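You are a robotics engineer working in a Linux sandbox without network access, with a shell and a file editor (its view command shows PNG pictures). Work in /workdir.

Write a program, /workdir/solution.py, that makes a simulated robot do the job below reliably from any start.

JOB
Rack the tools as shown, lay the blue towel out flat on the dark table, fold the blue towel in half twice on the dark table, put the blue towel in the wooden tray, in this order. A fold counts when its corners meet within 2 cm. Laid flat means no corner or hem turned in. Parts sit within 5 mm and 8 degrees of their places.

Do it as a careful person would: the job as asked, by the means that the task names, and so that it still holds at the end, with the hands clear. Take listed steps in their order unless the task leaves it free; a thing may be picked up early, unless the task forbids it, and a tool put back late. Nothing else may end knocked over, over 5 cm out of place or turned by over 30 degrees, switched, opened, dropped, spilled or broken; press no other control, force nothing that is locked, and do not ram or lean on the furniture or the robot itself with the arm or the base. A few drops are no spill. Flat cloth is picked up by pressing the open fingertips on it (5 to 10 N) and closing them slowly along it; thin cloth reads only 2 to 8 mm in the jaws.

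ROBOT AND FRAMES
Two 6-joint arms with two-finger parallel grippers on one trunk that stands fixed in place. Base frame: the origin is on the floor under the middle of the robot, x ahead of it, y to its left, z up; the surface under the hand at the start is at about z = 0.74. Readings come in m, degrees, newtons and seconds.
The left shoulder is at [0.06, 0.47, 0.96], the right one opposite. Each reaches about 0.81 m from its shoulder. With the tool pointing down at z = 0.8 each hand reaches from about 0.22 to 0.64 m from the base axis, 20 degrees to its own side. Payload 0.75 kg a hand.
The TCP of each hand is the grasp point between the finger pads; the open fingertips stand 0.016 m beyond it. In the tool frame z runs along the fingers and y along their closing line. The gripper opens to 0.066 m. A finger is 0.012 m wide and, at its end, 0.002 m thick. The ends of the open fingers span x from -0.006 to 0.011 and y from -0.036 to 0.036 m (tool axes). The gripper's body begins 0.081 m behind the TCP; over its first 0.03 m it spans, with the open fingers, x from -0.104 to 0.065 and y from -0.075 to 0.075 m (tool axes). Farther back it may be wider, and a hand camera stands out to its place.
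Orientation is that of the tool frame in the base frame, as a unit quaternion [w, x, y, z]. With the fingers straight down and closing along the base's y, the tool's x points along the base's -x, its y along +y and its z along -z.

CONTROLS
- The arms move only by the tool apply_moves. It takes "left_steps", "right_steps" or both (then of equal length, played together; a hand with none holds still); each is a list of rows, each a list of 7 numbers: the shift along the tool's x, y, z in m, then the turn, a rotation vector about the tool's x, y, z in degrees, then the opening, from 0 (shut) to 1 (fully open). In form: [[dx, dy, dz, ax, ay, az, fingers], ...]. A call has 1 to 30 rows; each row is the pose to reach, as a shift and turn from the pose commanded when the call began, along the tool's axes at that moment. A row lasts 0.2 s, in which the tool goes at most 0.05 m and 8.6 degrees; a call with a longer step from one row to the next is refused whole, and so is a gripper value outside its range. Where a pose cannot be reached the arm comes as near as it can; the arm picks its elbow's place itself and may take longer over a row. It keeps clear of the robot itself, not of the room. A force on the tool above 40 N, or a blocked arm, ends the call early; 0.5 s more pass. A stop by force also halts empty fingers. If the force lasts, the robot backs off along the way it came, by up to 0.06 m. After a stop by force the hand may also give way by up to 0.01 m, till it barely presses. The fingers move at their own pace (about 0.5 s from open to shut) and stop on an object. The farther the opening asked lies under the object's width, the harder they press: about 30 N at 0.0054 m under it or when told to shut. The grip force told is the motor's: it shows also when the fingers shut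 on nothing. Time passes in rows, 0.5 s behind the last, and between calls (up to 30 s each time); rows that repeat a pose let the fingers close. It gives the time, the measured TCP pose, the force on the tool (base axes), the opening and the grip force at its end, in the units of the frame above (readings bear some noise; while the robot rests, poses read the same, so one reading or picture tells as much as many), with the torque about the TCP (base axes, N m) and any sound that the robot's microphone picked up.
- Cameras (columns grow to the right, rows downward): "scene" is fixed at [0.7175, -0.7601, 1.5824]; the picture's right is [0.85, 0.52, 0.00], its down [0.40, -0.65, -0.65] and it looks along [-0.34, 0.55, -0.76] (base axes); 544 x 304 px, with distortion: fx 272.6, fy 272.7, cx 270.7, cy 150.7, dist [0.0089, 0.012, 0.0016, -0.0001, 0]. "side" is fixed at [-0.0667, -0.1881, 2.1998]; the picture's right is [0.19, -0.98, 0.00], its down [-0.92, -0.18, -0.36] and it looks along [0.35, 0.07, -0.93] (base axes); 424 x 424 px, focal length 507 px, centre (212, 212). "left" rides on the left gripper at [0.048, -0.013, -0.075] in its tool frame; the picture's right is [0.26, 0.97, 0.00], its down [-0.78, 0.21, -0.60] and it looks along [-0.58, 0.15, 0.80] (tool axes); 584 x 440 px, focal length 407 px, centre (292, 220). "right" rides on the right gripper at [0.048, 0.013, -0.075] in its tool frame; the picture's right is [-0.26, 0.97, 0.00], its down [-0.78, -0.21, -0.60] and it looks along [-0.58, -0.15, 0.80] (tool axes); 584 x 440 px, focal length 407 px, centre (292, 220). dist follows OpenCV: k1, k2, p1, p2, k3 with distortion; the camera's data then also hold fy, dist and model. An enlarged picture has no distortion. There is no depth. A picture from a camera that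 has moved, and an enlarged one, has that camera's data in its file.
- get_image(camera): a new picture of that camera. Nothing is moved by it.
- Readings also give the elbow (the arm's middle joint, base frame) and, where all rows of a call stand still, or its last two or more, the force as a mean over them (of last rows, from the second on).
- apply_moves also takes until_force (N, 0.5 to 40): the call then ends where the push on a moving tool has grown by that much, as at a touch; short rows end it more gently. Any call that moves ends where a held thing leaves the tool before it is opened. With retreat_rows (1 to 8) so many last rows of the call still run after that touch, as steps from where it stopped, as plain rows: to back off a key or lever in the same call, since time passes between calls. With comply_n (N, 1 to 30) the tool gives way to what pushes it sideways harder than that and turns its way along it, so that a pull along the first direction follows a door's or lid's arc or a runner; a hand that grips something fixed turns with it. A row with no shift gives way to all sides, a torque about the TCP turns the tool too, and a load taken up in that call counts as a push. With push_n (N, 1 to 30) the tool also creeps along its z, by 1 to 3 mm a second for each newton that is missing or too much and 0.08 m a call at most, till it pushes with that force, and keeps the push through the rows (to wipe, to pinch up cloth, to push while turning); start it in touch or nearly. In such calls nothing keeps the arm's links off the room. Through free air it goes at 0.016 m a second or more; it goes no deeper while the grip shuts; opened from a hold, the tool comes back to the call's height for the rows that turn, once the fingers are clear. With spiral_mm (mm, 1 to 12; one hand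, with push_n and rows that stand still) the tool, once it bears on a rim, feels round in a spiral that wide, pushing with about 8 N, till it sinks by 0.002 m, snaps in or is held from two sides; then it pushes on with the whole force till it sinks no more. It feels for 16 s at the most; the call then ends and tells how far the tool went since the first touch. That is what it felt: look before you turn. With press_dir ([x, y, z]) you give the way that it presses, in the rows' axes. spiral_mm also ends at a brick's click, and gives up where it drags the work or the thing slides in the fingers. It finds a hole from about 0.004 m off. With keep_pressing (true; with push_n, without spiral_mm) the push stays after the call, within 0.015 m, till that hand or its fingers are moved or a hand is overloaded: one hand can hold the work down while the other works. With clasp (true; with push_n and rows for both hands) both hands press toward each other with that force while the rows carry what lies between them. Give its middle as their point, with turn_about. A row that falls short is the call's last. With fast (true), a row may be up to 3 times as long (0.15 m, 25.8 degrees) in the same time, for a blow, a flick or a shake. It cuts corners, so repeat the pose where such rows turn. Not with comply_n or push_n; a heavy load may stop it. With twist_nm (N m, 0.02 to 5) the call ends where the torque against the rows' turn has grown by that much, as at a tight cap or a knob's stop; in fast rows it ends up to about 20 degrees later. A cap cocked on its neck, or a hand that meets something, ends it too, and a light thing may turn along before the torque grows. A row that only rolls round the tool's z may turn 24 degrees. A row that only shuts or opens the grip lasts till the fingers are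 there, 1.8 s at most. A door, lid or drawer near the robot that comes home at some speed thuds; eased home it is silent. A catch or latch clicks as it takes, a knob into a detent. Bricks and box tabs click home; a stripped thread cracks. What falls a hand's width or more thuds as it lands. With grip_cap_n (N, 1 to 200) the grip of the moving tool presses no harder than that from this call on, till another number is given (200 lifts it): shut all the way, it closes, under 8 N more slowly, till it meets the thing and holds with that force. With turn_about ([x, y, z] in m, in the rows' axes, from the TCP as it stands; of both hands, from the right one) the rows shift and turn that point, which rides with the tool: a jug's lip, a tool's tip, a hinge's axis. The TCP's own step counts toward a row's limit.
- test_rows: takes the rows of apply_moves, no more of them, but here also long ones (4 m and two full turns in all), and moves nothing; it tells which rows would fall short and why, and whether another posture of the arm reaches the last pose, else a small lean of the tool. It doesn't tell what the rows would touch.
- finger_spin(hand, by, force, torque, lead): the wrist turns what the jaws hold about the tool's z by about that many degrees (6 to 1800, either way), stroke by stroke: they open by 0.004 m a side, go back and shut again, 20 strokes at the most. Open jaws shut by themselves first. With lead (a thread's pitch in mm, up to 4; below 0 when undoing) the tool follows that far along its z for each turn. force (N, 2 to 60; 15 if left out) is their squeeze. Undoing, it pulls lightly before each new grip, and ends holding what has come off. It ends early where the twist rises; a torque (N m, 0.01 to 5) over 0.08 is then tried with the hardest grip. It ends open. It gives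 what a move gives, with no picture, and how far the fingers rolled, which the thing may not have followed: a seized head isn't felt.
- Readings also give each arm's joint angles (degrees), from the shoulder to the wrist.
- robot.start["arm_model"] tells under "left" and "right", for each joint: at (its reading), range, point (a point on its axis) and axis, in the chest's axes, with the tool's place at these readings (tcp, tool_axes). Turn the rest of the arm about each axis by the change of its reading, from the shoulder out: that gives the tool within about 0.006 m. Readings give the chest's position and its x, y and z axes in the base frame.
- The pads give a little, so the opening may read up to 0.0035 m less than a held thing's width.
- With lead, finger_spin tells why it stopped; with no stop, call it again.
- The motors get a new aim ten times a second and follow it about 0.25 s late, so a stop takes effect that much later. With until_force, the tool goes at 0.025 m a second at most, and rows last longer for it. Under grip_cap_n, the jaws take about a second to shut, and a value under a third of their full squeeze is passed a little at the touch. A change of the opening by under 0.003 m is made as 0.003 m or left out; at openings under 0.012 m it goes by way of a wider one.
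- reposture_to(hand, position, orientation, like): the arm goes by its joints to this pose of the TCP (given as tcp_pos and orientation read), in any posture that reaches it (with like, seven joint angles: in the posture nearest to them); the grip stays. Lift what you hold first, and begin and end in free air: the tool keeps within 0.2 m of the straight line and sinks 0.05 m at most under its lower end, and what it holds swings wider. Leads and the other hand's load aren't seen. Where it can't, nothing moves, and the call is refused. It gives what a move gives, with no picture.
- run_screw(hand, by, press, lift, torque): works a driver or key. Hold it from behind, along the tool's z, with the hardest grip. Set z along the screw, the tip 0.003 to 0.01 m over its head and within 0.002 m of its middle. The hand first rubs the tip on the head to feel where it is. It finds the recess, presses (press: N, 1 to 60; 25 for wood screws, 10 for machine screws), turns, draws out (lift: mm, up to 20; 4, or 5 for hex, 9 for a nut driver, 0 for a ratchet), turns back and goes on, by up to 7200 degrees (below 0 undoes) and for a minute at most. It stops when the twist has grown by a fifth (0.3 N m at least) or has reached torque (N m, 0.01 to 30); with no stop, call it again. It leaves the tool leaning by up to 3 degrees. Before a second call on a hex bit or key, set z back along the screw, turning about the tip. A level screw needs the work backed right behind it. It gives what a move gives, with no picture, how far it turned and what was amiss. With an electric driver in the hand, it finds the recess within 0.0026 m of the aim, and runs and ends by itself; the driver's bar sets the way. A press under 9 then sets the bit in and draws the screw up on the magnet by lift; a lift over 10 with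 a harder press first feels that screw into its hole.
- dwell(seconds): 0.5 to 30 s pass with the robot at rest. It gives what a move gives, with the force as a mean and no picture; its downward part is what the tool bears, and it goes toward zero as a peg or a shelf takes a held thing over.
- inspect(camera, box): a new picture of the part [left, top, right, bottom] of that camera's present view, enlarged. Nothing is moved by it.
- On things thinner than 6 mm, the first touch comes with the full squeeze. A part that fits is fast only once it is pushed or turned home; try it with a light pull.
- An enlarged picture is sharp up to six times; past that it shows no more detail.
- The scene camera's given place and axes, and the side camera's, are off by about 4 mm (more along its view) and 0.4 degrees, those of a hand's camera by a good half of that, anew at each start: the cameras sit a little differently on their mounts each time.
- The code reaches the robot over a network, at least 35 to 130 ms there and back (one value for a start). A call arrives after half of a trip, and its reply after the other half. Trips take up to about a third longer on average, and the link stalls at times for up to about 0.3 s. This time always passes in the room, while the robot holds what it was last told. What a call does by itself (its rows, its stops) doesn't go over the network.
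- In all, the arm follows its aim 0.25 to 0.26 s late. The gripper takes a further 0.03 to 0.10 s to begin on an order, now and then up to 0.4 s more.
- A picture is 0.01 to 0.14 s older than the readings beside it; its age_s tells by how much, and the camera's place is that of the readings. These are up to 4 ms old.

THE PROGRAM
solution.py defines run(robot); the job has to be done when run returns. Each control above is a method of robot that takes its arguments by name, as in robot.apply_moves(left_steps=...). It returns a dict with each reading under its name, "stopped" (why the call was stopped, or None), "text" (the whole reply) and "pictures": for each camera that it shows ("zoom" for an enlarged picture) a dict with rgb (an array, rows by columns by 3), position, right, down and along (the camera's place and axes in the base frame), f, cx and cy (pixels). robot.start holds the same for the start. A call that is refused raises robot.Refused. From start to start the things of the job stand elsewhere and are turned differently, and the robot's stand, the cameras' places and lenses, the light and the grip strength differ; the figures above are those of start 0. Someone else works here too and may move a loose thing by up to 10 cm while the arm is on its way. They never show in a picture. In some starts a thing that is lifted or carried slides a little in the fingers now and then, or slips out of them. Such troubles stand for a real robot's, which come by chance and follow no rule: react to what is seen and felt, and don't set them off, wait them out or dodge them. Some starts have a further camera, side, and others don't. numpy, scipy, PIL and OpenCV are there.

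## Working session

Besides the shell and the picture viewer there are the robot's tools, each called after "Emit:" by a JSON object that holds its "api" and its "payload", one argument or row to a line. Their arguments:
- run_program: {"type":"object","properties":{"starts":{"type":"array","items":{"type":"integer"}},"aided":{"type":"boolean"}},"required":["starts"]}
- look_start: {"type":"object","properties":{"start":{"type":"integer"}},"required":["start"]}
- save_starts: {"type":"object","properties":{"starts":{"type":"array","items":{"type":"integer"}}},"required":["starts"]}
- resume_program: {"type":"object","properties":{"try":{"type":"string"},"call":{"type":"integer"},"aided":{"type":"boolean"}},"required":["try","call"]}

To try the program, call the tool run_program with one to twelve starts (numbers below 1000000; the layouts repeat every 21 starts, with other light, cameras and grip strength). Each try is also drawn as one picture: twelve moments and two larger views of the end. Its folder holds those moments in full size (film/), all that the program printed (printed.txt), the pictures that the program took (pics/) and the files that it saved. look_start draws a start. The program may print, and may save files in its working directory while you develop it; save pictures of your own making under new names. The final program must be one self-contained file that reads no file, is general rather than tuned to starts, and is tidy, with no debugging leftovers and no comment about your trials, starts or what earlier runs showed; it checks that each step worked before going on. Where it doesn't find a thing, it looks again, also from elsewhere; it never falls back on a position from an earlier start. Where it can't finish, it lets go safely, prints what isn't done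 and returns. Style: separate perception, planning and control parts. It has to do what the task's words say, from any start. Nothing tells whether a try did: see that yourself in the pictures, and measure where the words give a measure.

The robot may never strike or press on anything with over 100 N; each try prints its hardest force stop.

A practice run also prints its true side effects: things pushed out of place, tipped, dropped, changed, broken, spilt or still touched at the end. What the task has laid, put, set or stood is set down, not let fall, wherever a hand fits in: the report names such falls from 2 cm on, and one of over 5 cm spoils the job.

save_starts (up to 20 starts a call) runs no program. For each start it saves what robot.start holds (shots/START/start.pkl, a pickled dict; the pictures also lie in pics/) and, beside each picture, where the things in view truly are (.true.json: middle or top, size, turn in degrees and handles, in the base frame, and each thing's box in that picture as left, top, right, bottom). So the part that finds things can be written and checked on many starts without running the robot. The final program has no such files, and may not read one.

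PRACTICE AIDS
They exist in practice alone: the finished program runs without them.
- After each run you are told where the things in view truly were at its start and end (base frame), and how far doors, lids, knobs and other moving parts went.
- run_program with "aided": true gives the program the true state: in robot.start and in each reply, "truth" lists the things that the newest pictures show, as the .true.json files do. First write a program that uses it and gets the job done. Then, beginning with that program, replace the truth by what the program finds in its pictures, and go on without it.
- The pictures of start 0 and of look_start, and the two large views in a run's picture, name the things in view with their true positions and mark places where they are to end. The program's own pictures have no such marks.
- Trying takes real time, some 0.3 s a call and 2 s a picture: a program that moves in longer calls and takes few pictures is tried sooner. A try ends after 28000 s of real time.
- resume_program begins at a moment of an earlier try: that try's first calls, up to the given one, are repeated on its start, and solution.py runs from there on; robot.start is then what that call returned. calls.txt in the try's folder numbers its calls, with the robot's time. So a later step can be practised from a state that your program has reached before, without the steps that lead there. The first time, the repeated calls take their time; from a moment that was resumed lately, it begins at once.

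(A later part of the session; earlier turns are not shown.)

```bash
cd /workdir && cat src/m_control.py src/a_geometry.py
```

```text
# ======================================================================================
# Control: moving the arms
# ======================================================================================

NO_CAP = 200.0  # the grip cap that leaves the full squeeze
SLACK = np.array([0.12, 0.85, 0.37, 0.1, 0.15, 0.1])  # how far each joint's friction lets it trail its command, either way
JOINT_STIFFNESS = 4.0  # N m a degree
TOOL_STIFFNESS = 800.0  # N a metre, upward


class Arm:
    """What is known of one arm: its model, the joint angles last commanded and the latest readings."""

    def __init__(self, hand, start):
        self.hand = hand
        self.model = ArmModel(hand, start)
        self.take_readings(start)
        self.command = self.joints
        self.command_known = True
        self.slack, self.sag = np.zeros((2, 6))
        self.grip = self.width

    def take_readings(self, reply):
        w, x, y, z = reply[self.hand + "_orientation"]
        self.read = Pose(np.array(reply[self.hand + "_tcp_pos"]), Rotation.from_quat([x, y, z, w]).as_matrix())
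        self.angles = [float(angle) for angle in reply[self.hand + "_joint angles"]]
        self.force = np.array(reply.get(self.hand + "_mean force", reply[self.hand + "_force"]))
        self.width = reply[self.hand + "_gripper_width"]
        self.squeeze = reply[self.hand + "_finger_force"]

    @property
    def joints(self):
        return self.model.true_joints(self.read, self.angles)

    @property
    def command(self):
        """The true joint angles that the arm would have without the sag and friction of its joints."""
        return self._sent + self.model.errors[:6]

    @command.setter
    def command(self, q):
        self._sent = q - self.model.errors[:6]

    @property
    def pose(self):
        """Where the tool truly is."""
        return self.model.forward(self.joints)

    @property
    def aim(self):
        return self.model.forward(self.command)

    @property
    def fingertip(self):
        return self.pose.p + self.pose.R @ FINGERTIP

    def allowing_for_lag(self, target):
        """The aim that brings the tool to the target if it keeps its present lag."""
        pose, aim = self.pose, self.aim
        return Pose(target.p + aim.p - pose.p, aim.R @ pose.R.T @ target.R)

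    def take_commands(self, path):
        """Note the commands that were just run. Over short moves the sag is averaged, since each ends a little off by chance."""
        weight = 1.0 if np.abs(path[-1] - self.command).max() > 4.0 else 0.75
        for step in np.diff(np.vstack([self.command, path]), axis=0):
            self.slack = np.clip(self.slack + step, -SLACK, SLACK)
        self.command = path[-1]
        self.sag += weight * (self.command - self.slack - self.joints - self.sag)

    def leading(self, target):
        """Commands that take up the joints' slack at once and then lead the tool straight to the target."""
        path = self.model.straight(self.joints, target)
        way = path[-1] - (self.command - self.slack - self.sag)
        return np.vstack([self.command, path + self.sag + np.where(np.abs(way) > 0.06, np.sign(way) * SLACK, self.slack)])

    def give_under(self, force):
        """How far the commands have to run ahead of the joints for a push of this force straight down."""
        heights = self.model.forward(self.joints + 0.01 * np.vstack([np.zeros(6), np.eye(6)])).p[:, 2]
        return force * (heights[0] - heights[1:]) / np.radians(0.01) / JOINT_STIFFNESS

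    def rows(self, path, grips):
        p, R = self.model.forward(self._sent)
        poses = self.model.forward(path - self.model.errors[:6])
        shifts, turns = (poses.p - p) @ R, to_rotvec(R.T @ poses.R)
        return np.column_stack([shifts, turns, np.clip(grips / MAX_OPENING, 0.0, 1.0)]).tolist()


def eased(count):
    """Fractions of a way for so many rows, with a gentle start and end."""
    speed = np.minimum(np.minimum(np.arange(count) + 1, count - np.arange(count)), 2.5)
    return np.cumsum(speed) / speed.sum()


def resampled(path, fractions):
    return np.stack([np.interp(fractions, np.linspace(0.0, 1.0, len(path)), column) for column in path.T], -1)


class Body:
    """Both arms and the cameras. All poses and angles are true ones; the readings' errors are dealt with here."""

    ROW_TIME = 0.2

    def __init__(self, robot):
        self.robot = robot
        self.room = Room()
        self.arms = {hand: Arm(hand, robot.start) for hand in HANDS}
        self.models = {hand: arm.model for hand, arm in self.arms.items()}
        self.planners = {hand: Planner(self.arms[hand], self.arms[OTHER[hand]], self.room) for hand in HANDS}
        self.fixed_cameras = [name for name in robot.start["pictures"] if name not in HANDS]
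        self.reply = robot.start

    def _call(self, name, **arguments):
        self.reply = getattr(self.robot, name)(**arguments)
        for arm in self.arms.values():
            arm.take_readings(self.reply)

    def look(self, camera, box=None):
        """A new view, or this part of it enlarged, with the robot's own parts marked as blocked."""
        if box is None:
            picture = self.robot.get_image(camera=camera)["pictures"][camera]
        else:
            picture = self.robot.inspect(camera=camera, box=box)["pictures"]["zoom"]
        view = View(picture, self.models[camera], self.arms[camera].width) if camera in HANDS else View(picture)
        for hand, arm in self.arms.items():
            if hand != camera:
                view.hide_balls(*arm.model.balls(arm.joints, arm.width))
        return view

    def wait(self, seconds):
        self._call("dwell", seconds=seconds)

    def play(self, rows, grips=None, **how):
        """Run rows of joint angles, the same number for each hand. Returns whether all of them were run."""
        count = len(next(iter(rows.values())))
        grips = {hand: np.broadcast_to((grips or {}).get(hand, self.arms[hand].grip), count) for hand in rows}
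        for part in np.array_split(np.arange(count), -(-count // 30)):
            steps = {hand + "_steps": self.arms[hand].rows(rows[hand][part], grips[hand][part]) for hand in rows}
            self._call("apply_moves", **steps, **how)
            cut_short = bool(self.reply["stopped"]) or any("out of reach" in key for key in self.reply)
            for hand in rows:
                arm = self.arms[hand]
                arm.grip = float(grips[hand][part[-1]])
                arm.take_commands(rows[hand][part])
                if cut_short:
                    arm.command, arm.command_known, arm.sag = arm.joints, False, np.zeros(6)
                elif "push_n" in how:
                    aim = arm.aim
                    way = aim.R @ how.get("press_dir", (0.0, 0.0, 1.0))
                    crept = way * ((arm.pose.p - aim.p) @ way + 0.003)
                    arm.command, arm.command_known = arm.model.inverse(Pose(aim.p + crept, aim.R)), False
            if cut_short:
                return False
        return True

    def follow(self, paths, speed=0.2, hold=0, grips=None, **how):
        """Lead the hands along their paths in step, at this speed at the most, and stay for some rows."""
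        fine = np.linspace(0.0, 1.0, 129)
        costs = np.full(128, 1e-4)
        for hand, path in paths.items():
            q = resampled(path, fine)
            p, R = self.models[hand].forward(q)
            costs = np.max([costs, length(np.diff(p, axis=0)) / (speed * self.ROW_TIME), np.abs(np.diff(q, axis=0)).max(1) / 12.0,
                            length(to_rotvec(np.swapaxes(R[:-1], 1, 2) @ R[1:])) / 7.8], 0)
        count = int(np.ceil(costs.sum()))
        while np.diff(eased(count), prepend=0.0).max() * costs.sum() > 1.0:
            count += 1
        stations = np.interp(np.append(eased(count), [1.0] * hold) * costs.sum(), np.append(0.0, np.cumsum(costs)), fine)
        return self.play({hand: resampled(path, stations) for hand, path in paths.items()}, grips, **how)

    def glide(self, goals, speed=0.2, hold=0, grips=None):
        """Go straight to these postures."""
        paths = {hand: self.models[hand].glide(self.arms[hand].command, goal) for hand, goal in goals.items()}
        return self.follow(paths, speed, hold, grips)

    def travel(self, goals, speed=0.2, hold=0, grips=None, gap=0.03, **how):
        """Go to these postures by free routes; both arms at once if they keep clear of each other that way."""
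        for hand in goals:
            self.regain_command(hand)
        if len(goals) == 2:
            paths = {hand: self.planners[hand].route(goal, gap, other=False, **how) for hand, goal in goals.items()}
            apart = [self.planners["left"].clearance(paths["left"], other=other, **how) for other in (paths["right"], False)]
            if (apart[0] >= np.minimum(apart[1], min(apart[0][0], apart[0][-1], 0.03))).all():
                return self.follow(paths, speed, hold, grips)
        order = sorted(goals, key=lambda hand: -self.planners[hand].clearance(goals[hand], **how))
        return all([self.follow({hand: self.planners[hand].route(goals[hand], gap, **how)}, speed, hold, grips) for hand in order])

    def shift(self, aims, speed=0.1, hold=0, grips=None, **how):
        """Move the aims straight to poses nearby."""
        paths = {hand: self.models[hand].straight(self.arms[hand].command, aim) for hand, aim in aims.items()}
        for hand, path in paths.items():
            if np.abs(np.diff(path, axis=0)).max() > 20.0:
                paths[hand] = self.models[hand].glide(self.arms[hand].command, path[-1])
        return self.follow(paths, speed, hold, grips, **how)

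    def lift(self, hands, height, speed=0.1, **how):
        """Raise the hands by this height, or by as much of it as their joints allow."""
        aims = {}
        for hand in hands:
            arm = self.arms[hand]
            ease = arm.model.ease(arm.model.straight(arm.command, raised(arm.aim, height)))
            aims[hand] = raised(arm.aim, height * np.cumprod(ease[1:] > min(ease[0], 0.0) - 1.0).mean())
        return self.shift(aims, speed, **how)

    def settle(self, targets, speed=0.08, **how):
        """Move so that the tools, not just their aims, come to the targets."""
        return self.shift({hand: self.arms[hand].allowing_for_lag(t) for hand, t in targets.items()}, speed, 1, **how)

    def steer(self, hand, target, speed=0.08):
        """Bring the tool straight to a target nearby, as exactly as the joints' friction allows."""
        return self.follow({hand: self.arms[hand].leading(target)}, speed, 1)

    def home_in(self, hand, target, tolerance):
        """Come down to just over the target, and try for a while to get plumb over it within the tolerance."""
        for count, height in enumerate((0.009, 0.0045, 0.004, 0.0035, 0.003, 0.003)):
            if count < 2 or length((self.arms[hand].pose.p - target.p)[:2]) > tolerance:
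                self.steer(hand, raised(target, height))
                miss(self, hand, raised(target, height))  #DEV

    def sink(self, hand, goal, force, beyond=0.0):
        """Go plumb down to the goal or so far beyond, pushing with up to this force or till something clicks; then ease off.

        Returns how far over the goal the tool stays, and whether there was a click.
        """
        arm, push, click = self.arms[hand], 0.0, False
        for _ in range(25):
            height, more = arm.pose.p[2] - goal.p[2], min(4.0, force + 0.5 - push)
            if click or push >= force or height < 0.0015 - beyond:
                break
            if push > 2.5:
                plumb = 0.6 * (arm.model.inverse(raised(goal, height)) - arm.joints)
                went = self.follow({hand: np.array([arm.command, arm.command + plumb + arm.give_under(more)])}, 0.08, 1)
            else:
                push, more = push / 2, min(more, TOOL_STIFFNESS * (height + beyond))
                went = self.steer(hand, raised(goal, height - more / TOOL_STIFFNESS))
            push = max(push + more - TOOL_STIFFNESS * (height - (arm.pose.p[2] - goal.p[2])), 0.0) * went
            click = "snap" in (self.reply.get("heard") or "")
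            miss(self, hand, goal, 'push %.0f' % push)  #DEV
            if not went:
                break
        if push > 2.5:
            self.follow({hand: np.array([arm.command, arm.command - arm.give_under(np.clip(arm.force[2], 0.0, push))])}, 0.08, 1)
            miss(self, hand, goal, 'eased')  #DEV
        return arm.pose.p[2] - goal.p[2], click

    def set_grips(self, grips, rows=1, **how):
        """Open or shut the fingers evenly over so many rows, the arms at rest."""
        t = np.arange(1, rows + 1) / rows
        ramps = {hand: self.arms[hand].grip + t * (grip - self.arms[hand].grip) for hand, grip in grips.items()}
        return self.play({hand: np.tile(self.arms[hand].command, (rows, 1)) for hand in grips}, ramps, **how)

    def pushing(self, hands, force, way=-UP):
        """What a call needs to push with this force: one hand this way, two hands each along its fingers."""
        first, *others = hands
        return {"push_n": force} if others else {"push_n": force, "press_dir": (self.arms[first].aim.R.T @ way).tolist()}

    def press(self, hands, force, rows, way=-UP, **how):
        """Creep on till the tools push with that force."""
        return self.set_grips({hand: self.arms[hand].grip for hand in hands}, rows, **self.pushing(hands, force, way), **how)

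    def regain_command(self, hand):
        """In free air, give the arm an absolute pose again after a call that ended at an unknown one."""
        arm = self.arms[hand]
        if not arm.command_known:
            pose = raised(arm.read, 0.008)
            x, y, z, w = Rotation.from_matrix(pose.R).as_quat()
            try:
                self._call("reposture_to", hand=hand, position=pose.p.tolist(), orientation=[w, x, y, z], like=arm.angles)
            except self.robot.Refused:
                return
            arm.command, arm.command_known = arm.model.inverse(pose) + arm.model.errors[:6], True


"""Rack the bar tools as the leaflet shows, then spread, fold and put away the blue towel.

Parts: geometry and kinematics, perception, planning, control, and the job itself.
Lengths are in metres, angles in degrees unless a name says otherwise, places in the base frame.
"""
from collections import namedtuple
from contextlib import suppress
from itertools import combinations, product

import cv2
import numpy as np
from scipy import ndimage
from scipy.spatial.transform import Rotation

# ======================================================================================
# Geometry and kinematics
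# ======================================================================================

HANDS = ("left", "right")
OTHER = {"left": "right", "right": "left"}
SIDE = {"left": 1.0, "right": -1.0}
TABLE_Z = 0.74
TABLE_FRONT = 0.26
UP = np.array([0.0, 0.0, 1.0])
FINGERS_DOWN = np.diag([-1.0, 1.0, -1.0])
MAX_OPENING = 0.066
TIP_LENGTH = 0.016
CAMERA_PLACE = {"left": np.array([0.0477, -0.0125, -0.075]), "right": np.array([0.0477, 0.0125, -0.075])}

FINGERTIP = np.array([0.003, 0.0, TIP_LENGTH])
PATH_POINTS = 33

# Balls (x, y, z, radius) in the tool frame; a finger's y counts outward from its pad.
FINGER_BALLS = np.array([[-0.002, 0.001, 0.013, 0.003], [0.008, 0.001, 0.013, 0.003], [-0.004, 0.003, 0.0, 0.005],
                         [0.009, 0.003, 0.0, 0.005], [-0.008, 0.006, -0.018, 0.007], [0.013, 0.006, -0.018, 0.007],
                         [-0.012, 0.010, -0.040, 0.010], [0.020, 0.010, -0.040, 0.010], [-0.010, 0.012, -0.064, 0.014],
                         [0.012, 0.012, -0.064, 0.014]])
GRIPPER_BALLS = np.array([[x, y, -0.096, 0.018] for x in (-0.012, 0.012) for y in np.linspace(-0.06, 0.06, 6)]
                         + [[0.054, y, -0.085, 0.014] for y in (-0.012, 0.012)]
                         + [[0.036, 0.0, -0.090, 0.014], [-0.080, 0.0, -0.113, 0.031], [-0.048, 0.0, -0.122, 0.022],
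                            [0.0, 0.0, -0.125, 0.036], [0.0, 0.0, -0.160, 0.044], [0.0, 0.0, -0.200, 0.046]])

Pose = namedtuple("Pose", "p R")


class Trouble(Exception):
    """A step did not work, and no way is left to put it right."""


class Slip(Exception):
    """The fingers did not get the thing, or have lost it; another try may help."""


def unit(v):
    v = np.asarray(v, float)
    return v / np.maximum(np.linalg.norm(v, axis=-1, keepdims=True), 1e-12)


def length(v):
    return np.linalg.norm(v, axis=-1)


def wrap(angle):
    return (angle + 180.0) % 360.0 - 180.0


def bearing(v):
    return np.degrees(np.arctan2(v[..., 1], v[..., 0]))


def direction(angle):
    return np.stack([np.cos(np.radians(angle)), np.sin(np.radians(angle))], -1)


def across(v):
    """The plane vector turned a quarter turn to the left."""
    return np.stack([-v[..., 1], v[..., 0]], -1)


def at_height(xy, z):
    xy = np.asarray(xy, float)[..., :2]
    return np.concatenate([xy, np.broadcast_to(z, xy.shape[:-1])[..., None]], -1)


def box_distance(places, half):
    """Distance from a rectangle round the origin with these half sizes; negative inside."""
    beyond = np.abs(places) - half
    return length(np.maximum(beyond, 0.0)) + np.minimum(beyond.max(-1), 0.0)


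def square_rim(count):
    """So many points along each side of the unit square round the origin."""
    t = np.linspace(-0.5, 0.5, count)
    return np.concatenate([np.stack(pair, -1) for end in (-0.5, 0.5) for pair in ((t, 0 * t + end), (0 * t + end, t))])


def turn(axis, angle):
    """Rotation matrices about the axis 0, 1 or 2."""
    c, s = np.cos(np.radians(angle)), np.sin(np.radians(angle))
    R = np.zeros(np.shape(angle) + (3, 3))
    i, j = (axis + 1) % 3, (axis + 2) % 3
    R[..., axis, axis] = 1.0
    R[..., i, i], R[..., j, j], R[..., j, i], R[..., i, j] = c, c, s, -s
    return R


def from_rotvec(v):
    return Rotation.from_rotvec(v, degrees=True).as_matrix()


def to_rotvec(R):
    return Rotation.from_matrix(R).as_rotvec(degrees=True)


def nearest_rotation(M):
    u, _, vt = np.linalg.svd(M)
    return u @ vt


def attitude(yaw, tilt=0.0, lean=0.0):
    """Tool axes: the camera looks along yaw; the fingers are tilted that way and leant to its left."""
    return turn(2, yaw) @ turn(0, lean) @ turn(1, -np.asarray(tilt)) @ FINGERS_DOWN


def tipped(yaw, toward, angle):
    """Tool axes: first fingers down at this yaw, then tipped by the angle so that they point toward a bearing."""
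    return turn(2, toward) @ turn(1, -np.asarray(angle)) @ turn(2, yaw - toward) @ FINGERS_DOWN


def yaw_of(R):
    """The yaw that the tool would have if it were tipped back to fingers down."""
    return bearing(np.array([R[1, 1] - R[0, 0], -R[1, 0] - R[0, 1]]))


def tool_at(place, R, point=FINGERTIP):
    """The tool pose with these axes that brings a point of the tool to the place."""
    return Pose(place - R @ point, R)


def options(*ranges):
    """All combinations of the values, as one array for each range."""
    return [grid.ravel() for grid in np.meshgrid(*ranges, indexing="ij")]


def raised(pose, height):
    return Pose(pose.p + height * UP, pose.R)


def within(outer, inner):
    """A pose given in the frame of another, in the base frame."""
    return Pose(outer.p + outer.R @ inner.p, nearest_rotation(outer.R @ inner.R))


def relative(outer, pose):
    return Pose((pose.p - outer.p) @ outer.R, outer.R.T @ pose.R)


def gauss_newton(residuals, x, steps, rounds, scale=None, robust_rows=None):
    """Minimise squared residuals; the first robust_rows of them count by a Cauchy loss of that scale."""
    x = np.array(x, float)
    for _ in range(rounds):
        r = residuals(x)
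        J = np.stack([(residuals(x + d) - r) / d.sum() for d in np.diag(steps)], 1)
        w = np.ones(len(r))
        if scale is not None:
            w[:robust_rows] = 1.0 / (1.0 + (r[:robust_rows] / scale) ** 2)
        x -= np.linalg.lstsq(J * np.sqrt(w)[:, None], r * np.sqrt(w), rcond=None)[0]
    return x


class ArmModel:
    """Kinematics of one arm, with the errors of its joint readings and of its camera's mount."""

    JOINTS = [0, 1, 3, 4, 5, 6]

    def __init__(self, hand, start):
        model = start["arm_model"][hand]
        chest = np.array(start["chest position"])
        points = np.array(model["point"])[self.JOINTS] + chest
        tcp = np.array(model["tcp"]) + chest
        upper = points[2] - points[1]
        self.hand = hand
        self.shoulder = points[1]
        self.upper = length(upper)
        self.fore = length(points[4] - points[2])
        self.wrist = length(tcp - points[4])
        self.sense = np.sign(model["axis"][0][2])
        outward = upper[:2] @ direction(self.sense * model["at"][0])
        self.crook = np.degrees(np.arctan2(outward, upper[2])) - model["at"][1]
        self.limits = np.array(model["range"])[self.JOINTS]
        axes = nearest_rotation(np.array(model["tool_axes"]).T)
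        camera = camera_pose(start["pictures"][hand])
        self.mount = Pose(CAMERA_PLACE[hand], axes.T @ camera.R)
        self.camera_bias = camera.p - tcp - axes @ self.mount.p
        self.errors = np.zeros(12)

    def links(self, q):
        """Elbow, wrist and tool pose at true joint angles."""
        q = np.asarray(q, float)
        heading = turn(2, self.sense * q[..., 0])
        elbow = self.shoulder + self.upper * (heading @ turn(1, q[..., 1] + self.crook))[..., 2]
        fore = heading @ turn(1, q[..., 1] + q[..., 2] - 90.0)
        wrist = elbow + self.fore * fore[..., 0]
        R = fore @ turn(0, self.sense * q[..., 3]) @ turn(1, q[..., 4]) @ turn(0, self.sense * q[..., 5]) @ turn(1, 90.0)
        return elbow, wrist, Pose(wrist + self.wrist * R[..., 2], R)

    def forward(self, q):
        return self.links(q)[2]

    def inverse(self, pose):
        """Joint angles with the elbow up and the forearm rolled least; a pose too far off gives a straight arm."""
        w = pose.p - self.wrist * pose.R[..., 2] - self.shoulder
        heading = np.degrees(np.arctan2(w[..., 1], w[..., 0]))
        d = length(w)
        a, b = self.upper, self.fore
        at_shoulder = np.degrees(np.arccos(np.clip((a * a + d * d - b * b) / (2 * a * d), -1, 1)))
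        at_elbow = np.degrees(np.arccos(np.clip((d * d - a * a - b * b) / (2 * a * b), -1, 1)))
        q2 = np.degrees(np.arctan2(length(w[..., :2]), w[..., 2])) - at_shoulder - self.crook
        q3 = at_elbow + self.crook
        M = np.swapaxes(turn(2, heading) @ turn(1, q2 + q3 - 90.0), -1, -2) @ pose.R @ turn(1, -90.0)
        way = np.where(M[..., 2, 0] > 0, -1.0, 1.0)
        q4 = np.degrees(np.arctan2(way * M[..., 1, 0], -way * M[..., 2, 0]))
        q5 = way * np.degrees(np.arccos(np.clip(M[..., 0, 0], -1, 1)))
        q6 = np.degrees(np.arctan2(way * M[..., 0, 1], way * M[..., 0, 2]))
        return np.stack([self.sense * heading, q2, q3, self.sense * q4, q5, self.sense * q6], -1)

    def bend(self, q):
        """Degrees by which the elbow is off straight."""
        return q[..., 2] - self.crook

    def ease(self, q):
        """Degrees left to the nearest joint limit, straight elbow or far-rolled forearm."""
        read = q - self.errors[:6]
        room = np.minimum(read - self.limits[:, 0], self.limits[:, 1] - read).min(-1) - 3.0
        return np.minimum(room, np.minimum(self.bend(q) - 18.0, 75.0 - np.abs(q[..., 3])))

    def heading(self, p):
        return bearing(np.asarray(p)[..., :2] - self.shoulder[:2])

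    def true_joints(self, read, angles):
        """True joint angles for a pose as read; the coarser angle readings settle a nearly straight wrist."""
        q = np.array(angles, float)[self.JOINTS]
        fine = self.inverse(read)
        return (fine if np.abs(fine - q).max() < 2.0 else q) + self.errors[:6]

    def camera_joints(self, camera):
        """The joint readings at which the camera is said to have this pose."""
        R = camera.R @ self.mount.R.T
        return self.inverse(Pose(camera.p - self.camera_bias - R @ self.mount.p, R))

    def true_camera(self, joints, errors=None):
        e = self.errors if errors is None else errors
        tool = self.forward(joints + e[:6])
        return Pose(tool.p + tool.R @ (self.mount.p + e[6:9]), tool.R @ from_rotvec(e[9:]) @ self.mount.R)

    def glide(self, start, end, points=None, turning=None):
        """Joint path on which the TCP goes straight, or through the points, while the wrist joints turn evenly."""
        if points is None:
            points = np.linspace(self.forward(start).p, self.forward(end).p, PATH_POINTS)
        if turning is None:
            turning = np.linspace(0.0, 1.0, len(points))
        q = start + turning[:, None] * (end - start)
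        for _ in range(7):
            p = self.forward(q).p
            J = np.stack([(self.forward(q + 0.01 * step).p - p) / 0.01 for step in np.eye(6)[:3]], -1)
            pull = np.linalg.solve(J @ np.swapaxes(J, 1, 2) + 1e-8 * np.eye(3), (points - p)[..., None])
            q[:, :3] += np.clip((np.swapaxes(J, 1, 2) @ pull)[..., 0], -15.0, 15.0)
        return q

    def straight(self, start, pose):
        """Joint path on which the tool shifts and turns evenly to a pose nearby."""
        p, R = self.forward(start)
        t = np.linspace(0.0, 1.0, PATH_POINTS)[:, None]
        return self.inverse(Pose(p + t * (pose.p - p), from_rotvec(t * to_rotvec(pose.R @ R.T)) @ R))

    def balls(self, q, opening):
        """Centres and radii of balls that cover the fingers, the gripper and the arm."""
        elbow, wrist, tool = self.links(q)
        finger = FINGER_BALLS + [0.0, opening / 2, 0.0, 0.0]
        hand = np.concatenate([finger, finger * [1.0, -1.0, 1.0, 1.0], GRIPPER_BALLS])
        t = np.linspace(0.0, 1.0, 7)[1:, None]
        centres = [tool.p[..., None, :] + hand[:, :3] @ np.swapaxes(tool.R, -1, -2),
                   wrist[..., None, :] + t * (elbow - wrist)[..., None, :]]
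        return np.concatenate(centres, -2), np.append(hand[:, 3], [0.042] * len(t))

    def looking_at(self, target, yaw, pitch, distance, lean=0.0):
        """The tool pose that puts the target between the fingers in the picture, seen pitch degrees off the vertical."""
        sight = unit(np.array([0.0, 0.0, TIP_LENGTH]) - self.mount.p)
        R = attitude(yaw, pitch - np.degrees(np.arctan2(-sight[0], sight[2])), lean)
        return Pose(np.asarray(target) - R @ self.mount.p - np.asarray(distance)[..., None] * (R @ sight), R)


def camera_pose(picture):
    axes = np.array([picture["right"], picture["down"], picture["along"]], float).T
    return Pose(np.array(picture["position"], float), nearest_rotation(axes))
```

```bash
cd /workdir && cat exp/dev.py exp/dev2.py exp/dev3.py exp/cl7.py exp/f2.py exp/r1.py; cat tools/build.sh tools/r.sh tools/o.sh; cat tools/top.py; cat tools/sh.py; cat src/g_planning.py
```

```text
import pickle, time, os, sys, traceback
np.set_printoptions(precision=4,suppress=True,linewidth=200)
class Spy:
    def __init__(s,robot):
        s.r=robot;s.start=robot.start;s.Refused=robot.Refused;s.truth={};s.body=None
        if robot.start.get('t',1)>0:
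            z=pickle.load(open('/workdir/cal/start%s.pkl'%hashlib_key(robot),'rb')) if os.path.exists('/workdir/cal/start%s.pkl'%hashlib_key(robot)) else pickle.load(open('/workdir/shots/%s/start.pkl'%hashlib_key(robot),'rb'))
            s.start={**z,**robot.start,'pictures':z['pictures'],'arm_model':z['arm_model']}
        elif int(hashlib_key(robot))>39: pickle.dump(dict(robot.start),open('/workdir/cal/start%s.pkl'%hashlib_key(robot),'wb'))
        s.f=open('log.stream','wb');s.n=0;s.t=robot.start.get('t',0);s.rec('start',{},s.start,0)
    def rec(s,name,k,r,w):
        d=dict(r);d['pictures']={c:{a:(cv2.imencode('.png',v)[1] if a=='rgb' else v) for a,v in p.items()} for c,p in r.get('pictures',{}).items()};d['wall']=w
        if s.body: d['errors']={h:m.errors.copy() for h,m in s.body.models.items()}
        for t in r.get('truth') or []: s.truth[t['name']+('T' if 'top' in t else '')]=t
        s.t=r.get('t',s.t)
        pickle.dump((name,k,d),s.f);s.f.flush()
    def __getattr__(s,name):
        def f(**k):
            if s.t>globals().get('TMAX',1e9): raise SystemExit('time cap')
            t=time.time();r=getattr(s.r,name)(**k);s.n+=1;s.rec(name,k,r,time.time()-t)
            ex={a:b for a,b in r.items() if not a.startswith(('left_','right_','chest','truth','text','pictures','taken','stops so','stopped in')) and 'joints allow' not in a and a!='t' and b}
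            if ex: note('   !',ex)
            return r
        return f
_F=None;SPY=None
def note(*a):
    global _F
    if _F is None: _F=open('o.txt','w')
    print(f'[{SPY.n} {SPY.t:.0f}s]' if SPY else '',*a,file=_F,flush=True)
def show(b,h,tag=''):
    a=b.arms[h];note(tag,h,'pos',(a.pose.p*1e3).round(1),'lag',((a.pose.p-a.aim.p)*1e3).round(1),'F',a.force.round(1),'w',a.width,b.reply[h+'_finger_force'])
def run(robot):
    global SPY
    SPY=Spy(robot);t=time.time();c=time.process_time()
    try: main(SPY)
    except SystemExit as e: note(e)
    except BaseException: note(traceback.format_exc());print(traceback.format_exc()[-200:])
    print('wall %.0f cpu %.0f'%(time.time()-t,time.process_time()-c))
def boot(robot):
    b=Body(robot);robot.body=b;cv2.setNumThreads(1)
    f='/workdir/cal/%s.pkl'%hashlib_key(robot)
    if robot.start['t']>0:
        for h,e in pickle.load(open(f,'rb')).items(): b.models[h].errors=e
        for h in HANDS:
            b.arms[h].command_known=False
            if b.arms[h].width<.015: b.arms[h].grip=0
        return b,None
    if os.path.exists(f) and not globals().get('SURVEY_ALWAYS'):
        for h,e in pickle.load(open(f,'rb')).items(): b.models[h].errors=e
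        return b,None
    views,m=survey(b);note('matches',m,*[b.models[h].errors.round(3) for h in HANDS])
    pickle.dump({h:b.models[h].errors for h in HANDS},open(f,'wb'))
    return b,views
def hashlib_key(robot): return os.path.basename(os.getcwd()).split('start')[1].split('_')[0]
def true_room(b,robot):
    import sys;sys.path.insert(0,'/workdir/tools');from lay import things
    T=things(int(hashlib_key(robot))%21);T.update(things(int(hashlib_key(robot))%21+21) if int(hashlib_key(robot))%21<19 else {})
    for n,t in T.items():
        if 'size' in t and 'centre' in t:
            s=t['size'];b.room.solids[n]=[Solid(t['centre'],t['foot_top_z'][1],(0,0),0,s[0]/2) if s[0]==s[1] else Solid(t['centre'],t['foot_top_z'][1],(s[0]/2,s[1]/2),t['yaw'])]
    return T
def corners(robot): return ' '.join(str(c) for c in (np.array(robot.truth['blue towel']['own_corners'])*1000).round().astype(int))+' open %s'%robot.truth['blue towel']['lies_open'] if 'blue towel' in robot.truth else ''
def plan_pinch(pl,*a,**k):
    c=pinch_choices(pl,*a,**k);return (0,c[0]) if c else None
def tc(robot,k=None):
    c=np.array(robot.truth['blue towel']['own_corners']);return c if k is None else c[k]
def snap(b,h,tag=''):
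    b.look(h);note(tag,'w %.4f'%b.arms[h].width,'F',b.arms[h].force.round(0),'tip',(b.arms[h].fingertip*1e3).round(0),corners(b.robot))
def ramp(b,grips,step=.005,hold=0):
    n=max(int(np.ceil(max(abs(b.arms[h].grip-g) for h,g in grips.items())/step)),1)
    qv=np.outer(np.arange(n+hold)%2,np.eye(6)[5])*0.8
    b.play({h:b.arms[h].command+qv for h in grips},{h:np.append(np.linspace(b.arms[h].grip,g,n+1)[1:],[g]*hold) for h,g in grips.items()})
def down(b,h,place,closing,opening,depth=-.005,slack=10):
    f=plan_pinch(b.planners[h],place,direction(closing),slack=slack,other=False);t=b.models[h].forward(f[1].posture)
    b.travel({h:b.models[h].inverse(raised(t,.06))},hold=1,grips={h:opening},gap=.015)
    for z in (.025,.008,depth): b.settle({h:raised(t,z)})
    return t
def move(b,h,d,speed=.06,**k):
    a=b.arms[h].aim;b.shift({h:Pose(a.p+np.array(d),a.R)},speed,1,**k)
def variant():
    import fcntl
    with open('/workdir/exp/counter','r+') as f:
        fcntl.flock(f,fcntl.LOCK_EX);n=int(f.read() or 0);f.seek(0);f.write(str(n+1));f.truncate()
    note('variant',n);print('variant',n);return n
def remove(b,T,name,to,h='left'):
    t=T[name];c=np.array(t['centre']);b.room.solids.pop(name)
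    f=plan_pinch(b.planners[h],c[:2],direction(0.),slack=90.,z=c[2]-.005,other=False);p=b.models[h].forward(f[1].posture)
    b.travel({h:b.models[h].inverse(raised(p,.09))},hold=1,grips={h:.066},gap=.015);b.settle({h:p});b.set_grips({h:0.});b.lift([h],.15)
    q=Pose(at_height(to,p.p[2]+.01),p.R);b.travel({h:b.models[h].inverse(raised(q,.12))},gap=.01);b.settle({h:q});b.set_grips({h:.066});b.lift([h],.15)
def shove(b,T,name,d,h='left'):
    t=T[name];c=np.array(t['centre']);b.room.solids.pop(name)
    f=plan_pinch(b.planners[h],c[:2],direction(0.),slack=90.,z=t['foot_top_z'][1],other=False);p=b.models[h].forward(f[1].posture)
    b.travel({h:b.models[h].inverse(raised(p,.05))},hold=1,grips={h:.02},gap=.015);b.settle({h:raised(p,.01)});b.settle({h:raised(p,-.006)});move(b,h,d);b.lift([h],.1)
def edge_pinch(b,W,h,edge,way,d=.036,out=.012,L=5.,F=8.,an=1):
    a=b.arms[h];op=d+out
    f=plan_pinch(b.planners[h],edge+(d-op/2)*way,way,slack=0.,other=False);t=b.models[h].forward(f[1].posture);s=f[1].inner;W.inner[h]=s
    t=raised(tool_at(t.p+t.R@FINGERTIP,t.R@turn(0,-s*L)),op/2*abs(np.sin(np.radians(L)))-.002)
    b.travel({h:b.models[h].inverse(raised(t,.035))},hold=1,grips={h:op},gap=.005)
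    for z in (.01,-.001): b.settle({h:raised(t,z)})
    b.press([h],F,4);l0=s*np.degrees(np.arcsin(a.pose.R[2,1]));b.look(h)
    W.work_fingers([h],np.append(np.linspace(op,0,9)[1:],[0.]*3),F,an,grip_cap_n=15);b.look(h)
    note('edge %.1f/%.0f'%(a.width*1e3,a.squeeze),'lean %.1f'%l0,'tip',(a.fingertip*1e3).round(),'off %.0f'%((a.fingertip[:2]-edge)@way*1e3),corners(b.robot))
VAR={}
def spread_of(robot):
    c=tc(robot);return 'D01 %.0f D23 %.0f D03 %.0f D12 %.0f max %.0f'%(*[1e3*length(c[i]-c[j]) for i,j in ((0,1),(2,3),(0,3),(1,2))],1e3*length(c[:,None]-c).max())
def tray_of(T):
    t=T['wooden tray'];return Rectangle(np.array(t['centre'][:2]),turn(2,t['yaw'])[:2,:2].T,0)
NAMES={'stand':'tool stand','shaker':'small shaker','strainer':'strainer top','jigger':'copper jigger','muddler':'walnut muddler','spoon':'short bar spoon','cap':'shaker cap','tray':'wooden tray','leaflet':'leaflet'}
def miss(b,h,t,tag=''):
    a=b.arms[h];note('  miss',((a.pose.p-t.p)*1e3).round(1),to_rotvec(a.pose.R@t.R.T).round(1),'F',a.force.round(0),tag)
def told(b,name,pose):
    t=b.robot.truth.get(NAMES[name])
    if not t: return ''
    mid=pose.p+pose.R@(UP*(SHAFT_Z-.001 if name=='spoon' else t['size'][2]/2 if name=='stand' else SHAPES[name].height/2))
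    return 'est-true %s tilt %.1f/%s'%(((mid-t['centre'])*1e3).round(1),np.degrees(np.arccos(min(pose.R[2,2],1))),t.get('tilt'))
def seated(b,name):
    T=b.robot.truth;t=T.get(NAMES[name]);s=T.get('tool stand')
    if not(t and s): return ''
    d=(np.array(t['centre'])-s['centre'])@turn(2,s['yaw']);w=HOLES['shaker'][:2] if name in STACK else HOLES[name][:2] if name in HOLES else (0,FORK_Y)
    return '%s foot %.3f tilt %s%s'%(((d[:2]-w)*1e3).round(1),t['foot_top_z'][0],t.get('tilt'),' yaw %.0f'%wrap(t['yaw']-s['yaw']) if name=='spoon' else '')
def true_wall(b):
    import sys;sys.path.insert(0,'/workdir/tools');from lay import things
    b.room.wall_y=things(int(hashlib_key(None))%21)['dark tableT']['top'][1]+.74
def offset(b,name):
    T=b.robot.truth;t=T.get(NAMES[name]);s=T.get(NAMES[PARTS[name].support])
    if PARTS[name].support=='stand' or not(t and s): return seated(b,name)
    return '%s foot %.3f tilt %s/%s'%(((np.array(t['centre'])-s['centre'])[:2]*1e3).round(1),t['foot_top_z'][0],t.get('tilt'),s.get('tilt'))
def foot_off(b,name):
    T=b.robot.truth;t=T.get(NAMES[name]);s=T.get(NAMES[PARTS[name].support])
    if not(t and s): return ''
    c=np.array(s['centre'])+(turn(2,s['yaw'])@at_height(HOLES[name][:2],0) if name in HOLES else 0)
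    return 'TRUE %s tilt %s'%(((np.array(t['centre'])-c)[:2]*1e3).round(1),t.get('tilt'))
TMAX=380
def main(robot):
    b,_=boot(robot);T=true_room(b,robot);W=TowelWork(b,np.array(T['blue towel']['centre'][:2]));v=variant()
    VAR.update([dict(lift=.015),dict(lift=.03,F=4.),dict()][v%3]);note(VAR)
    if int(hashlib_key(robot))%21==14:
        if robot.start['t']>0: b.room.solids.pop('shaker cap')
        else: remove(b,T,'shaker cap',np.array([.5,.52]))
    centre,way=plan_spot(b.planners,b.room)
    if robot.start['t']>0: W.place=centre;m=W.map_towel()
    else: m=W.spread(centre,way)
    globals()["TMAX"]=robot.t+190;note('FLAT')
    c,w=plan_strip(b.planners,b.room);W.fold_sheet(m,c,w);W.place=c;m=W.map_towel();note('FOLD1',c,bearing(w),spread_of(robot))
    c=plan_packet(b.planners,b.room);W.fold_strip(m,-w,c);W.place=c;m=W.map_towel();note('FOLD2',spread_of(robot))
    t=tray_of(T);W.into_tray(m,t);W.place=t.centre;W.map_towel();note('TRAY',spread_of(robot))
TMAX=1e9
def setup(robot):
    b,_=boot(robot);T=true_room(b,robot);W=TowelWork(b,np.array([.38,.05]))
    if int(hashlib_key(robot))%21==14: b.room.solids.pop('shaker cap')
    return b,T,W
def kite(b,W,m,closed,hand,depth=.015,roll=0.,wipe=True,end=np.array([.50,.03]),see=True):
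    box=m.rectangle();way=box.axes[0];out=box.axes[1]*np.sign(box.axes[1]@closed)
    c=m.middle_line(box.centre+(box.size[1]/2-depth)*out,way)
    W.park(OTHER[hand]);W.pinch(W.hover(W.plan({hand:(c,way)},slack=0.)));note('gathered',spread_of(b.robot))
    arm=b.arms[hand];none=np.zeros(2);onward=direction(0.);drop=.19
    yaw=min((90.,-90.),key=lambda y:abs(wrap(y-arm.model.heading(end))))
    if see:
        for h in (.05,.30): W.carry(arm.fingertip[:2]-.3*min(h,.2)*out,TABLE_Z+h,none,{hand:W.yaws()[hand]})
        o=OTHER[hand];g=b.planners[o].viewpoint(arm.fingertip-.11*UP,.32,70.)
        if g is not None: b.travel({o:g},hold=2);b.look(o);note('hang',arm.fingertip,corners(b.robot),spread_of(b.robot));W.park(o)
    W.lay({hand:yaw},end,onward,drop,wipe=wipe);W.let_go([hand]);W.place=end-.1*onward
    m=W.map_towel([hand],1);note('KITE',spread_of(b.robot));return m
def main(robot):
    b,T,W=setup(robot);m=W.map_towel(['left'],1);kite(b,W,m,direction(0.),'left')
SURVEY_ALWAYS=True;TMAX=520
def main(robot):
    b,views=boot(robot);note('wall',b.room.wall_y);X=Things(b);note('missing',X.search(list(SHAPES),views));K=Racking(b,X)
    for n in PARTS:
        try: K.rack(n)
        except (Slip,Trouble) as e: note('FAIL',n,repr(e),traceback.format_exc().split('\n')[-4:-3]);b.look('left');b.look('scene');break
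#!/bin/bash
cd /workdir; (echo 'import os;os.environ["OMP_NUM_THREADS"]=os.environ["OPENBLAS_NUM_THREADS"]="1"'; cat src/*.py exp/dev.py exp/dev2.py exp/dev3.py "$@") > solution.py; python3 -m py_compile solution.py
python3 tools/lint.py solution.py; echo -n 0 > exp/counter
#!/bin/bash
# r.sh run [grep -v pattern]
grep -v -E "seek|matches${2:+|$2}" /workdir/runs/$1/o.txt | sed -E 's/ +/ /g; s/\[ /[/g; s/ \]/]/g; s/([0-9]\.[0-9]{3})[0-9]+/\1/g; s/\. / /g; s/\.\]/]/g; s/^\[([0-9]+) [0-9]+s\]/\1/; s/est-true/e/; s/-0 /0 /g; s/\b0\.([0-9])/.\1/g' | cut -c1-${W:-150}
#!/bin/bash
for r in "$@"; do echo "== $r"; grep -v -E "pressed|matches|^  File|^    |hung${X:+|$X}" /workdir/runs/$r/o.txt | sed -E 's/array\(//g; s/np.float[0-9]+//g; s/ +/ /g; s/([0-9]\.[0-9]{3})[0-9]+/\1/g; s/ pos \[[^]]*\] lag \[[^]]*\]//; s/(place|inward|long_edge|flaw)=//g; s/Corner//g; s/\[ /[/g; s/[(),]//g; s/0\.([0-9])/.\1/g; s/ 74[012]\]/]/g; s/^\[([0-9]+) [0-9]+s\] pinched/~/; s/right/R/g; s/left/L/g' | cut -c1-${W:-170} | awk '/^~/{printf "%s ",$0;next}{print}'; done
import sys
from lib import *
# top.py cols step radius run:calls
cols=int(sys.argv[1]);step=float(sys.argv[2]);rad=float(sys.argv[3]);ims=[];lab=[]
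for a in sys.argv[4:]:
    run,calls=a.split(':');L,M,V=allviews(run)
    for g in calls.split(','):
        if '-' in g: a,b=g.split('-');vs=[V[c] for c in range(int(a),int(b or 9999)+1) if c in V]
        else: vs=[V[int(c)] for c in g.split('+')]
        t=[tr(v,'blue towel') for v in vs if tr(v,'blue towel')];t=t[-1] if t else None
        ch=Chart.around(t['centre'] if t else TowelMap(vs).centre,rad,step);P=ch.places();best=np.zeros(ch.shape);im=np.zeros(ch.shape+(3,),np.uint8)
        for k,v in enumerate(vs):
            w=v.coverage(ch,.742,.4)*(1-.1*k);m=w>best;im[m]=v.flatten(v.rgb,ch,.742)[m];best=np.maximum(best,w)
        im=up(im)
        for k,p in enumerate(t['own_corners'] if t else []):
            q=tuple(int(x) for x in (np.array(ch.shape)-1-ch.cell(np.array(p)))[::-1]);cv2.circle(im,q,3,(0,0,255),1);cv2.putText(im,f'{k}:{(p[2]-.74)*1e3:.0f}',(q[0]+5,q[1]),0,.4,(0,0,255),1)
        ims.append(im);lab.append(f"{run.split('start')[1]}:{g}")
mont(ims,'/workdir/view/a.png',cols,1,lab)
import sys
from lib import *
# usage: sh.py cols scale run:calls,... ...
cols=int(sys.argv[1]);sc=float(sys.argv[2]);ims=[];lab=[]
for a in sys.argv[3:]:
    run,calls=a.split(':');L,M,V=allviews(run,('left','right','scene','side'));S=[]
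    for c in calls.split(','):
        if '-' in c: a,b=c.split('-');S+=range(int(a),int(b or 9999)+1)
        else: S.append(int(c))
    for c in S:
        if c not in V: continue
        v=V[c];im=v.rgb.copy();t=tr(v,'blue towel');hand=v.cam in HANDS
        im=up(im) if hand else im[:,:,::-1].copy()
        if t and not os.environ.get('NOT'):
            for k,p in enumerate(t['own_corners']):
                q,d=v.project(np.array(p))
                if d<=0.01: continue
                q=np.array(v.size)-1-q if hand else q;q=tuple(int(x) for x in q);cv2.circle(im,q,4,(0,0,255),1);cv2.putText(im,str(k),(q[0]+5,q[1]),0,.5,(0,0,255),1)
        ims.append(im);lab.append(f"{run.split('start')[1]}:{c} {v.cam}")
mont(ims,'/workdir/view/a.png',cols,sc,lab)
# ======================================================================================
# Planning: free space, postures and routes
# ======================================================================================

class Solid:
    """An upright block with rounded edges; with no half sizes it is a cylinder."""

    def __init__(self, centre, top, half=(0.0, 0.0), yaw=0.0, radius=0.0):
        self.centre, self.top, self.half = np.array(centre[:2], float), top, np.array(half)
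        self.axes, self.radius = turn(2, yaw)[:2, :2], radius

    def rim(self):
        return self.centre + (square_rim(9) * 2.0 * self.half) @ self.axes.T

    def ground_distance(self, points):
        return box_distance((points[..., :2] - self.centre) @ self.axes, self.half) - self.radius

    def distance(self, points):
        aside, above = self.ground_distance(points), points[..., 2] - self.top
        return np.hypot(np.maximum(aside, 0.0), np.maximum(above, 0.0)) + np.minimum(np.maximum(aside, above), 0.0)


class Room:
    """The things that the arms have to keep clear of, by name."""

    def __init__(self):
        self.solids = {"base plate": [Solid((0.0, 0.0), 0.835, (0.185, 0.61))]}
        self.wall_y = 0.65

    def distance(self, points, ignore=()):
        nearest = self.wall_y - points[..., 1]
        for name, solids in self.solids.items():
            for solid in solids if name not in ignore else ():
                nearest = np.minimum(nearest, solid.distance(points))
        return nearest

    def crowding(self, centre, way, half, margin, over=TABLE_Z):
        """A cost for rectangles on the table: 1 for each thing above that height that they just touch, 0 beyond the margin."""
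        cost = 0.0
        for name, solids in self.solids.items():
            for solid in solids if name != "base plate" else ():
                if solid.top > over:
                    offsets = solid.rim() - centre[:, None]
                    local = np.stack([(offsets * axis[:, None]).sum(-1) for axis in (way, across(way))], -1)
                    cost += (np.maximum(margin - box_distance(local, half).min(-1) + solid.radius, 0.0) / margin) ** 2
        return cost


SAG = 0.015  # how far under its path a travelling hand may hang

Choice = namedtuple("Choice", "index posture cost")


class Planner:
    """Chooses postures and routes for one arm. Postures are true joint angles, paths are arrays of them."""

    FINGERS = 2 * len(FINGER_BALLS)

    def __init__(self, arm, other_arm, room):
        self.arm, self.model, self.other_arm, self.room = arm, arm.model, other_arm, room
        self.load = np.zeros((0, 4))

    def clearance(self, q, opening=None, ignore=(), touch_table=False, other=None, sag=0.0, loaded=True):
        """The least gap between the arm, with its load, and anything else, if it passes over the things lower by the sag.

        The other arm counts at its present posture, at the one given, or with other=False not at all.
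        """
        centres, radii = self.model.balls(q, self.arm.grip if opening is None else opening)
        above_table = centres[..., 2] - radii - TABLE_Z
        gaps = np.minimum(self.room.distance(centres - sag * UP, ignore) - radii, 1.0)
        first = self.FINGERS if touch_table else 0
        gaps = np.minimum(gaps.min(-1), above_table[..., first:].min(-1))
        if loaded and len(self.load):
            tool = self.model.forward(q)
            load = tool.p[..., None, :] + self.load[:, :3] @ np.swapaxes(tool.R, -1, -2)
            gaps = np.minimum(gaps, (self.room.distance(load - sag * UP, ignore) - self.load[:, 3]).min(-1))
        if other is not False:
            gaps = np.minimum(gaps, self.gap_to_other(q, self.other_arm.joints if other is None else other))
        return gaps

    def gap_to_other(self, q, other):
        centres, radii = self.model.balls(q, self.arm.grip)
        theirs, their_radii = self.other_arm.model.balls(other, self.other_arm.grip)
        squares = (centres ** 2).sum(-1)[..., None] + (theirs ** 2).sum(-1)[..., None, :] - 2.0 * centres @ np.swapaxes(theirs, -1, -2)
        return (np.sqrt(np.abs(squares)) - radii[:, None] - their_radii).min((-1, -2)) - 0.012

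    def usable(self, poses):
        """Postures for the poses, and their ease; a nearly straight wrist counts as uneasy."""
        q = self.model.inverse(poses)
        return q, np.minimum(self.model.ease(q), np.abs(q[..., 4]) - 10.0)

    def ranked(self, poses, cost, gap=0.03, most=1, **how):
        """The cheapest of the poses that the arm reaches with room to spare."""
        q, ease = self.usable(poses)
        cost = cost + 0.1 * np.maximum(12.0 - ease, 0.0)
        order, free = np.array([i for i in np.argsort(cost) if ease[i] > 0], int), []
        for part in np.array_split(order, len(order) // 60 + 1):
            if len(free) < most:
                free += list(part[self.clearance(q[part], **how) >= gap])
        return [Choice(i, q[i], cost[i]) for i in free[:most]]

    def choose(self, poses, cost, gap=0.03, **how):
        return next(iter(self.ranked(poses, cost, gap, **how)), None)

    def is_smooth(self, path):
        ease = self.model.ease(path)
        return ease.min() > min(ease[0], 0.0) - 3.0 and np.abs(np.diff(path, axis=0)).max() < 20.0

    def route(self, goal, gap=0.03, **how):
        """A path to the goal posture: straight if that is free, else over the things or round by the shoulder."""
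        start = self.arm.command
        a, b = self.model.forward(start).p, self.model.forward(goal).p
        t = np.linspace(0.0, 1.0, 2 * PATH_POINTS)
        ends = np.minimum(self.clearance(np.array([start, goal]), sag=SAG, **how), gap) - 0.004
        best = None
        for height, inward in ((0.0, 0.0), (0.95, 0.0), (1.02, 0.0), (1.10, 0.0), (1.02, 0.1), (1.10, 0.15), (1.2, 0.1)):
            up_a, up_b = (at_height(p, max(p[2], height)) for p in (a, b))
            middle = (up_a + up_b) / 2
            corners = np.array([a, up_a, middle + inward * at_height(unit((self.model.shoulder - middle)[:2]), 0.0), up_b, b])
            along = np.append(0.0, np.cumsum(length(np.diff(corners, axis=0)) + 1e-5))
            points = np.stack([np.interp(t * along[-1], along, c) for c in corners.T], -1)
            turning = np.clip((t * along[-1] - 0.6 * along[1]) / (0.4 * along[3] + 0.6 * (along[4] - along[1])), 0.0, 1.0)
            path = self.model.glide(start, goal, points, turning)
            if not self.is_smooth(path):
                path = np.linspace(start, goal, len(t))
            needed = np.minimum(gap - 0.004, np.minimum(ends[0] + 0.25 * length(points - a), ends[1] + 0.25 * length(points - b)))
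            spare = (self.clearance(path, sag=SAG, **how) - needed).min()
            if spare >= 0:
                return path
            if best is None or spare > best[0]:
                best = spare, path
        if best is None or best[0] < -0.6 * gap:
            raise Trouble("the %s arm finds no free way" % self.arm.hand)
        return best[1]

    def sight_gap(self, target, sights, ignore):
        """By how much the lines from the target in these directions miss the things and the other arm."""
        points = target + np.arange(0.035, 0.25, 0.02)[:, None, None] * sights
        centres, radii = self.other_arm.model.balls(self.other_arm.joints, self.other_arm.width)
        return np.minimum(self.room.distance(points, ignore), (length(points[..., None, :] - centres) - radii).min(-1)).min(0)

    def viewpoint(self, target, distance, pitch=15.0, yaw=None, avoid=(), subject=None):
        """A posture that shows the target about so; None if out of reach.

        Sights near those to avoid cost more, and if the things to be seen are named, so do sights that others block.
        """
        heading = self.model.heading(target)
        yaws, pitches, distances = options(heading + np.arange(-120, 121, 15), np.arange(-5, 71, 5), np.array([0.85, 1.0, 1.2, 1.5, 1.9]) * distance)
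        poses = self.model.looking_at(target, yaws, pitches, distances)
        cost = np.abs(pitches - pitch) / 12 + np.abs(distances / distance - 1.0) * 3 + np.abs(wrap(yaws - (heading if yaw is None else yaw))) / 90
        sights = unit(poses.p + poses.R @ self.model.mount.p - target)
        for place in avoid:
            cost += 6.0 * np.maximum(1.0 - length(sights - unit(place - target)) / 0.45, 0.0)
        if subject is not None:
            cost += (np.maximum(0.025 - self.sight_gap(target, sights, subject), 0.0) / 0.008) ** 2
        found = self.choose(poses, cost, gap=0.04, opening=MAX_OPENING)
        return None if found is None else found[1]


def choose_together(planners, choices, gap=0.012):
    """One of its choices for each hand: the cheapest that keep the arms apart. None if there are none."""
    if not all(choices.values()):
        return None
    if len(choices) == 1:
        return {hand: ranking[0] for hand, ranking in choices.items()}
    pairs = sorted(product(choices["left"], choices["right"]), key=lambda pair: pair[0].cost + pair[1].cost)
    for first in range(0, len(pairs), 100):
        part = pairs[first:first + 100]
        apart = planners["left"].gap_to_other(*(np.array([choice.posture for choice in side]) for side in zip(*part))) >= gap
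        if apart.any():
            return dict(zip(HANDS, part[np.argmax(apart)]))
    return None
```

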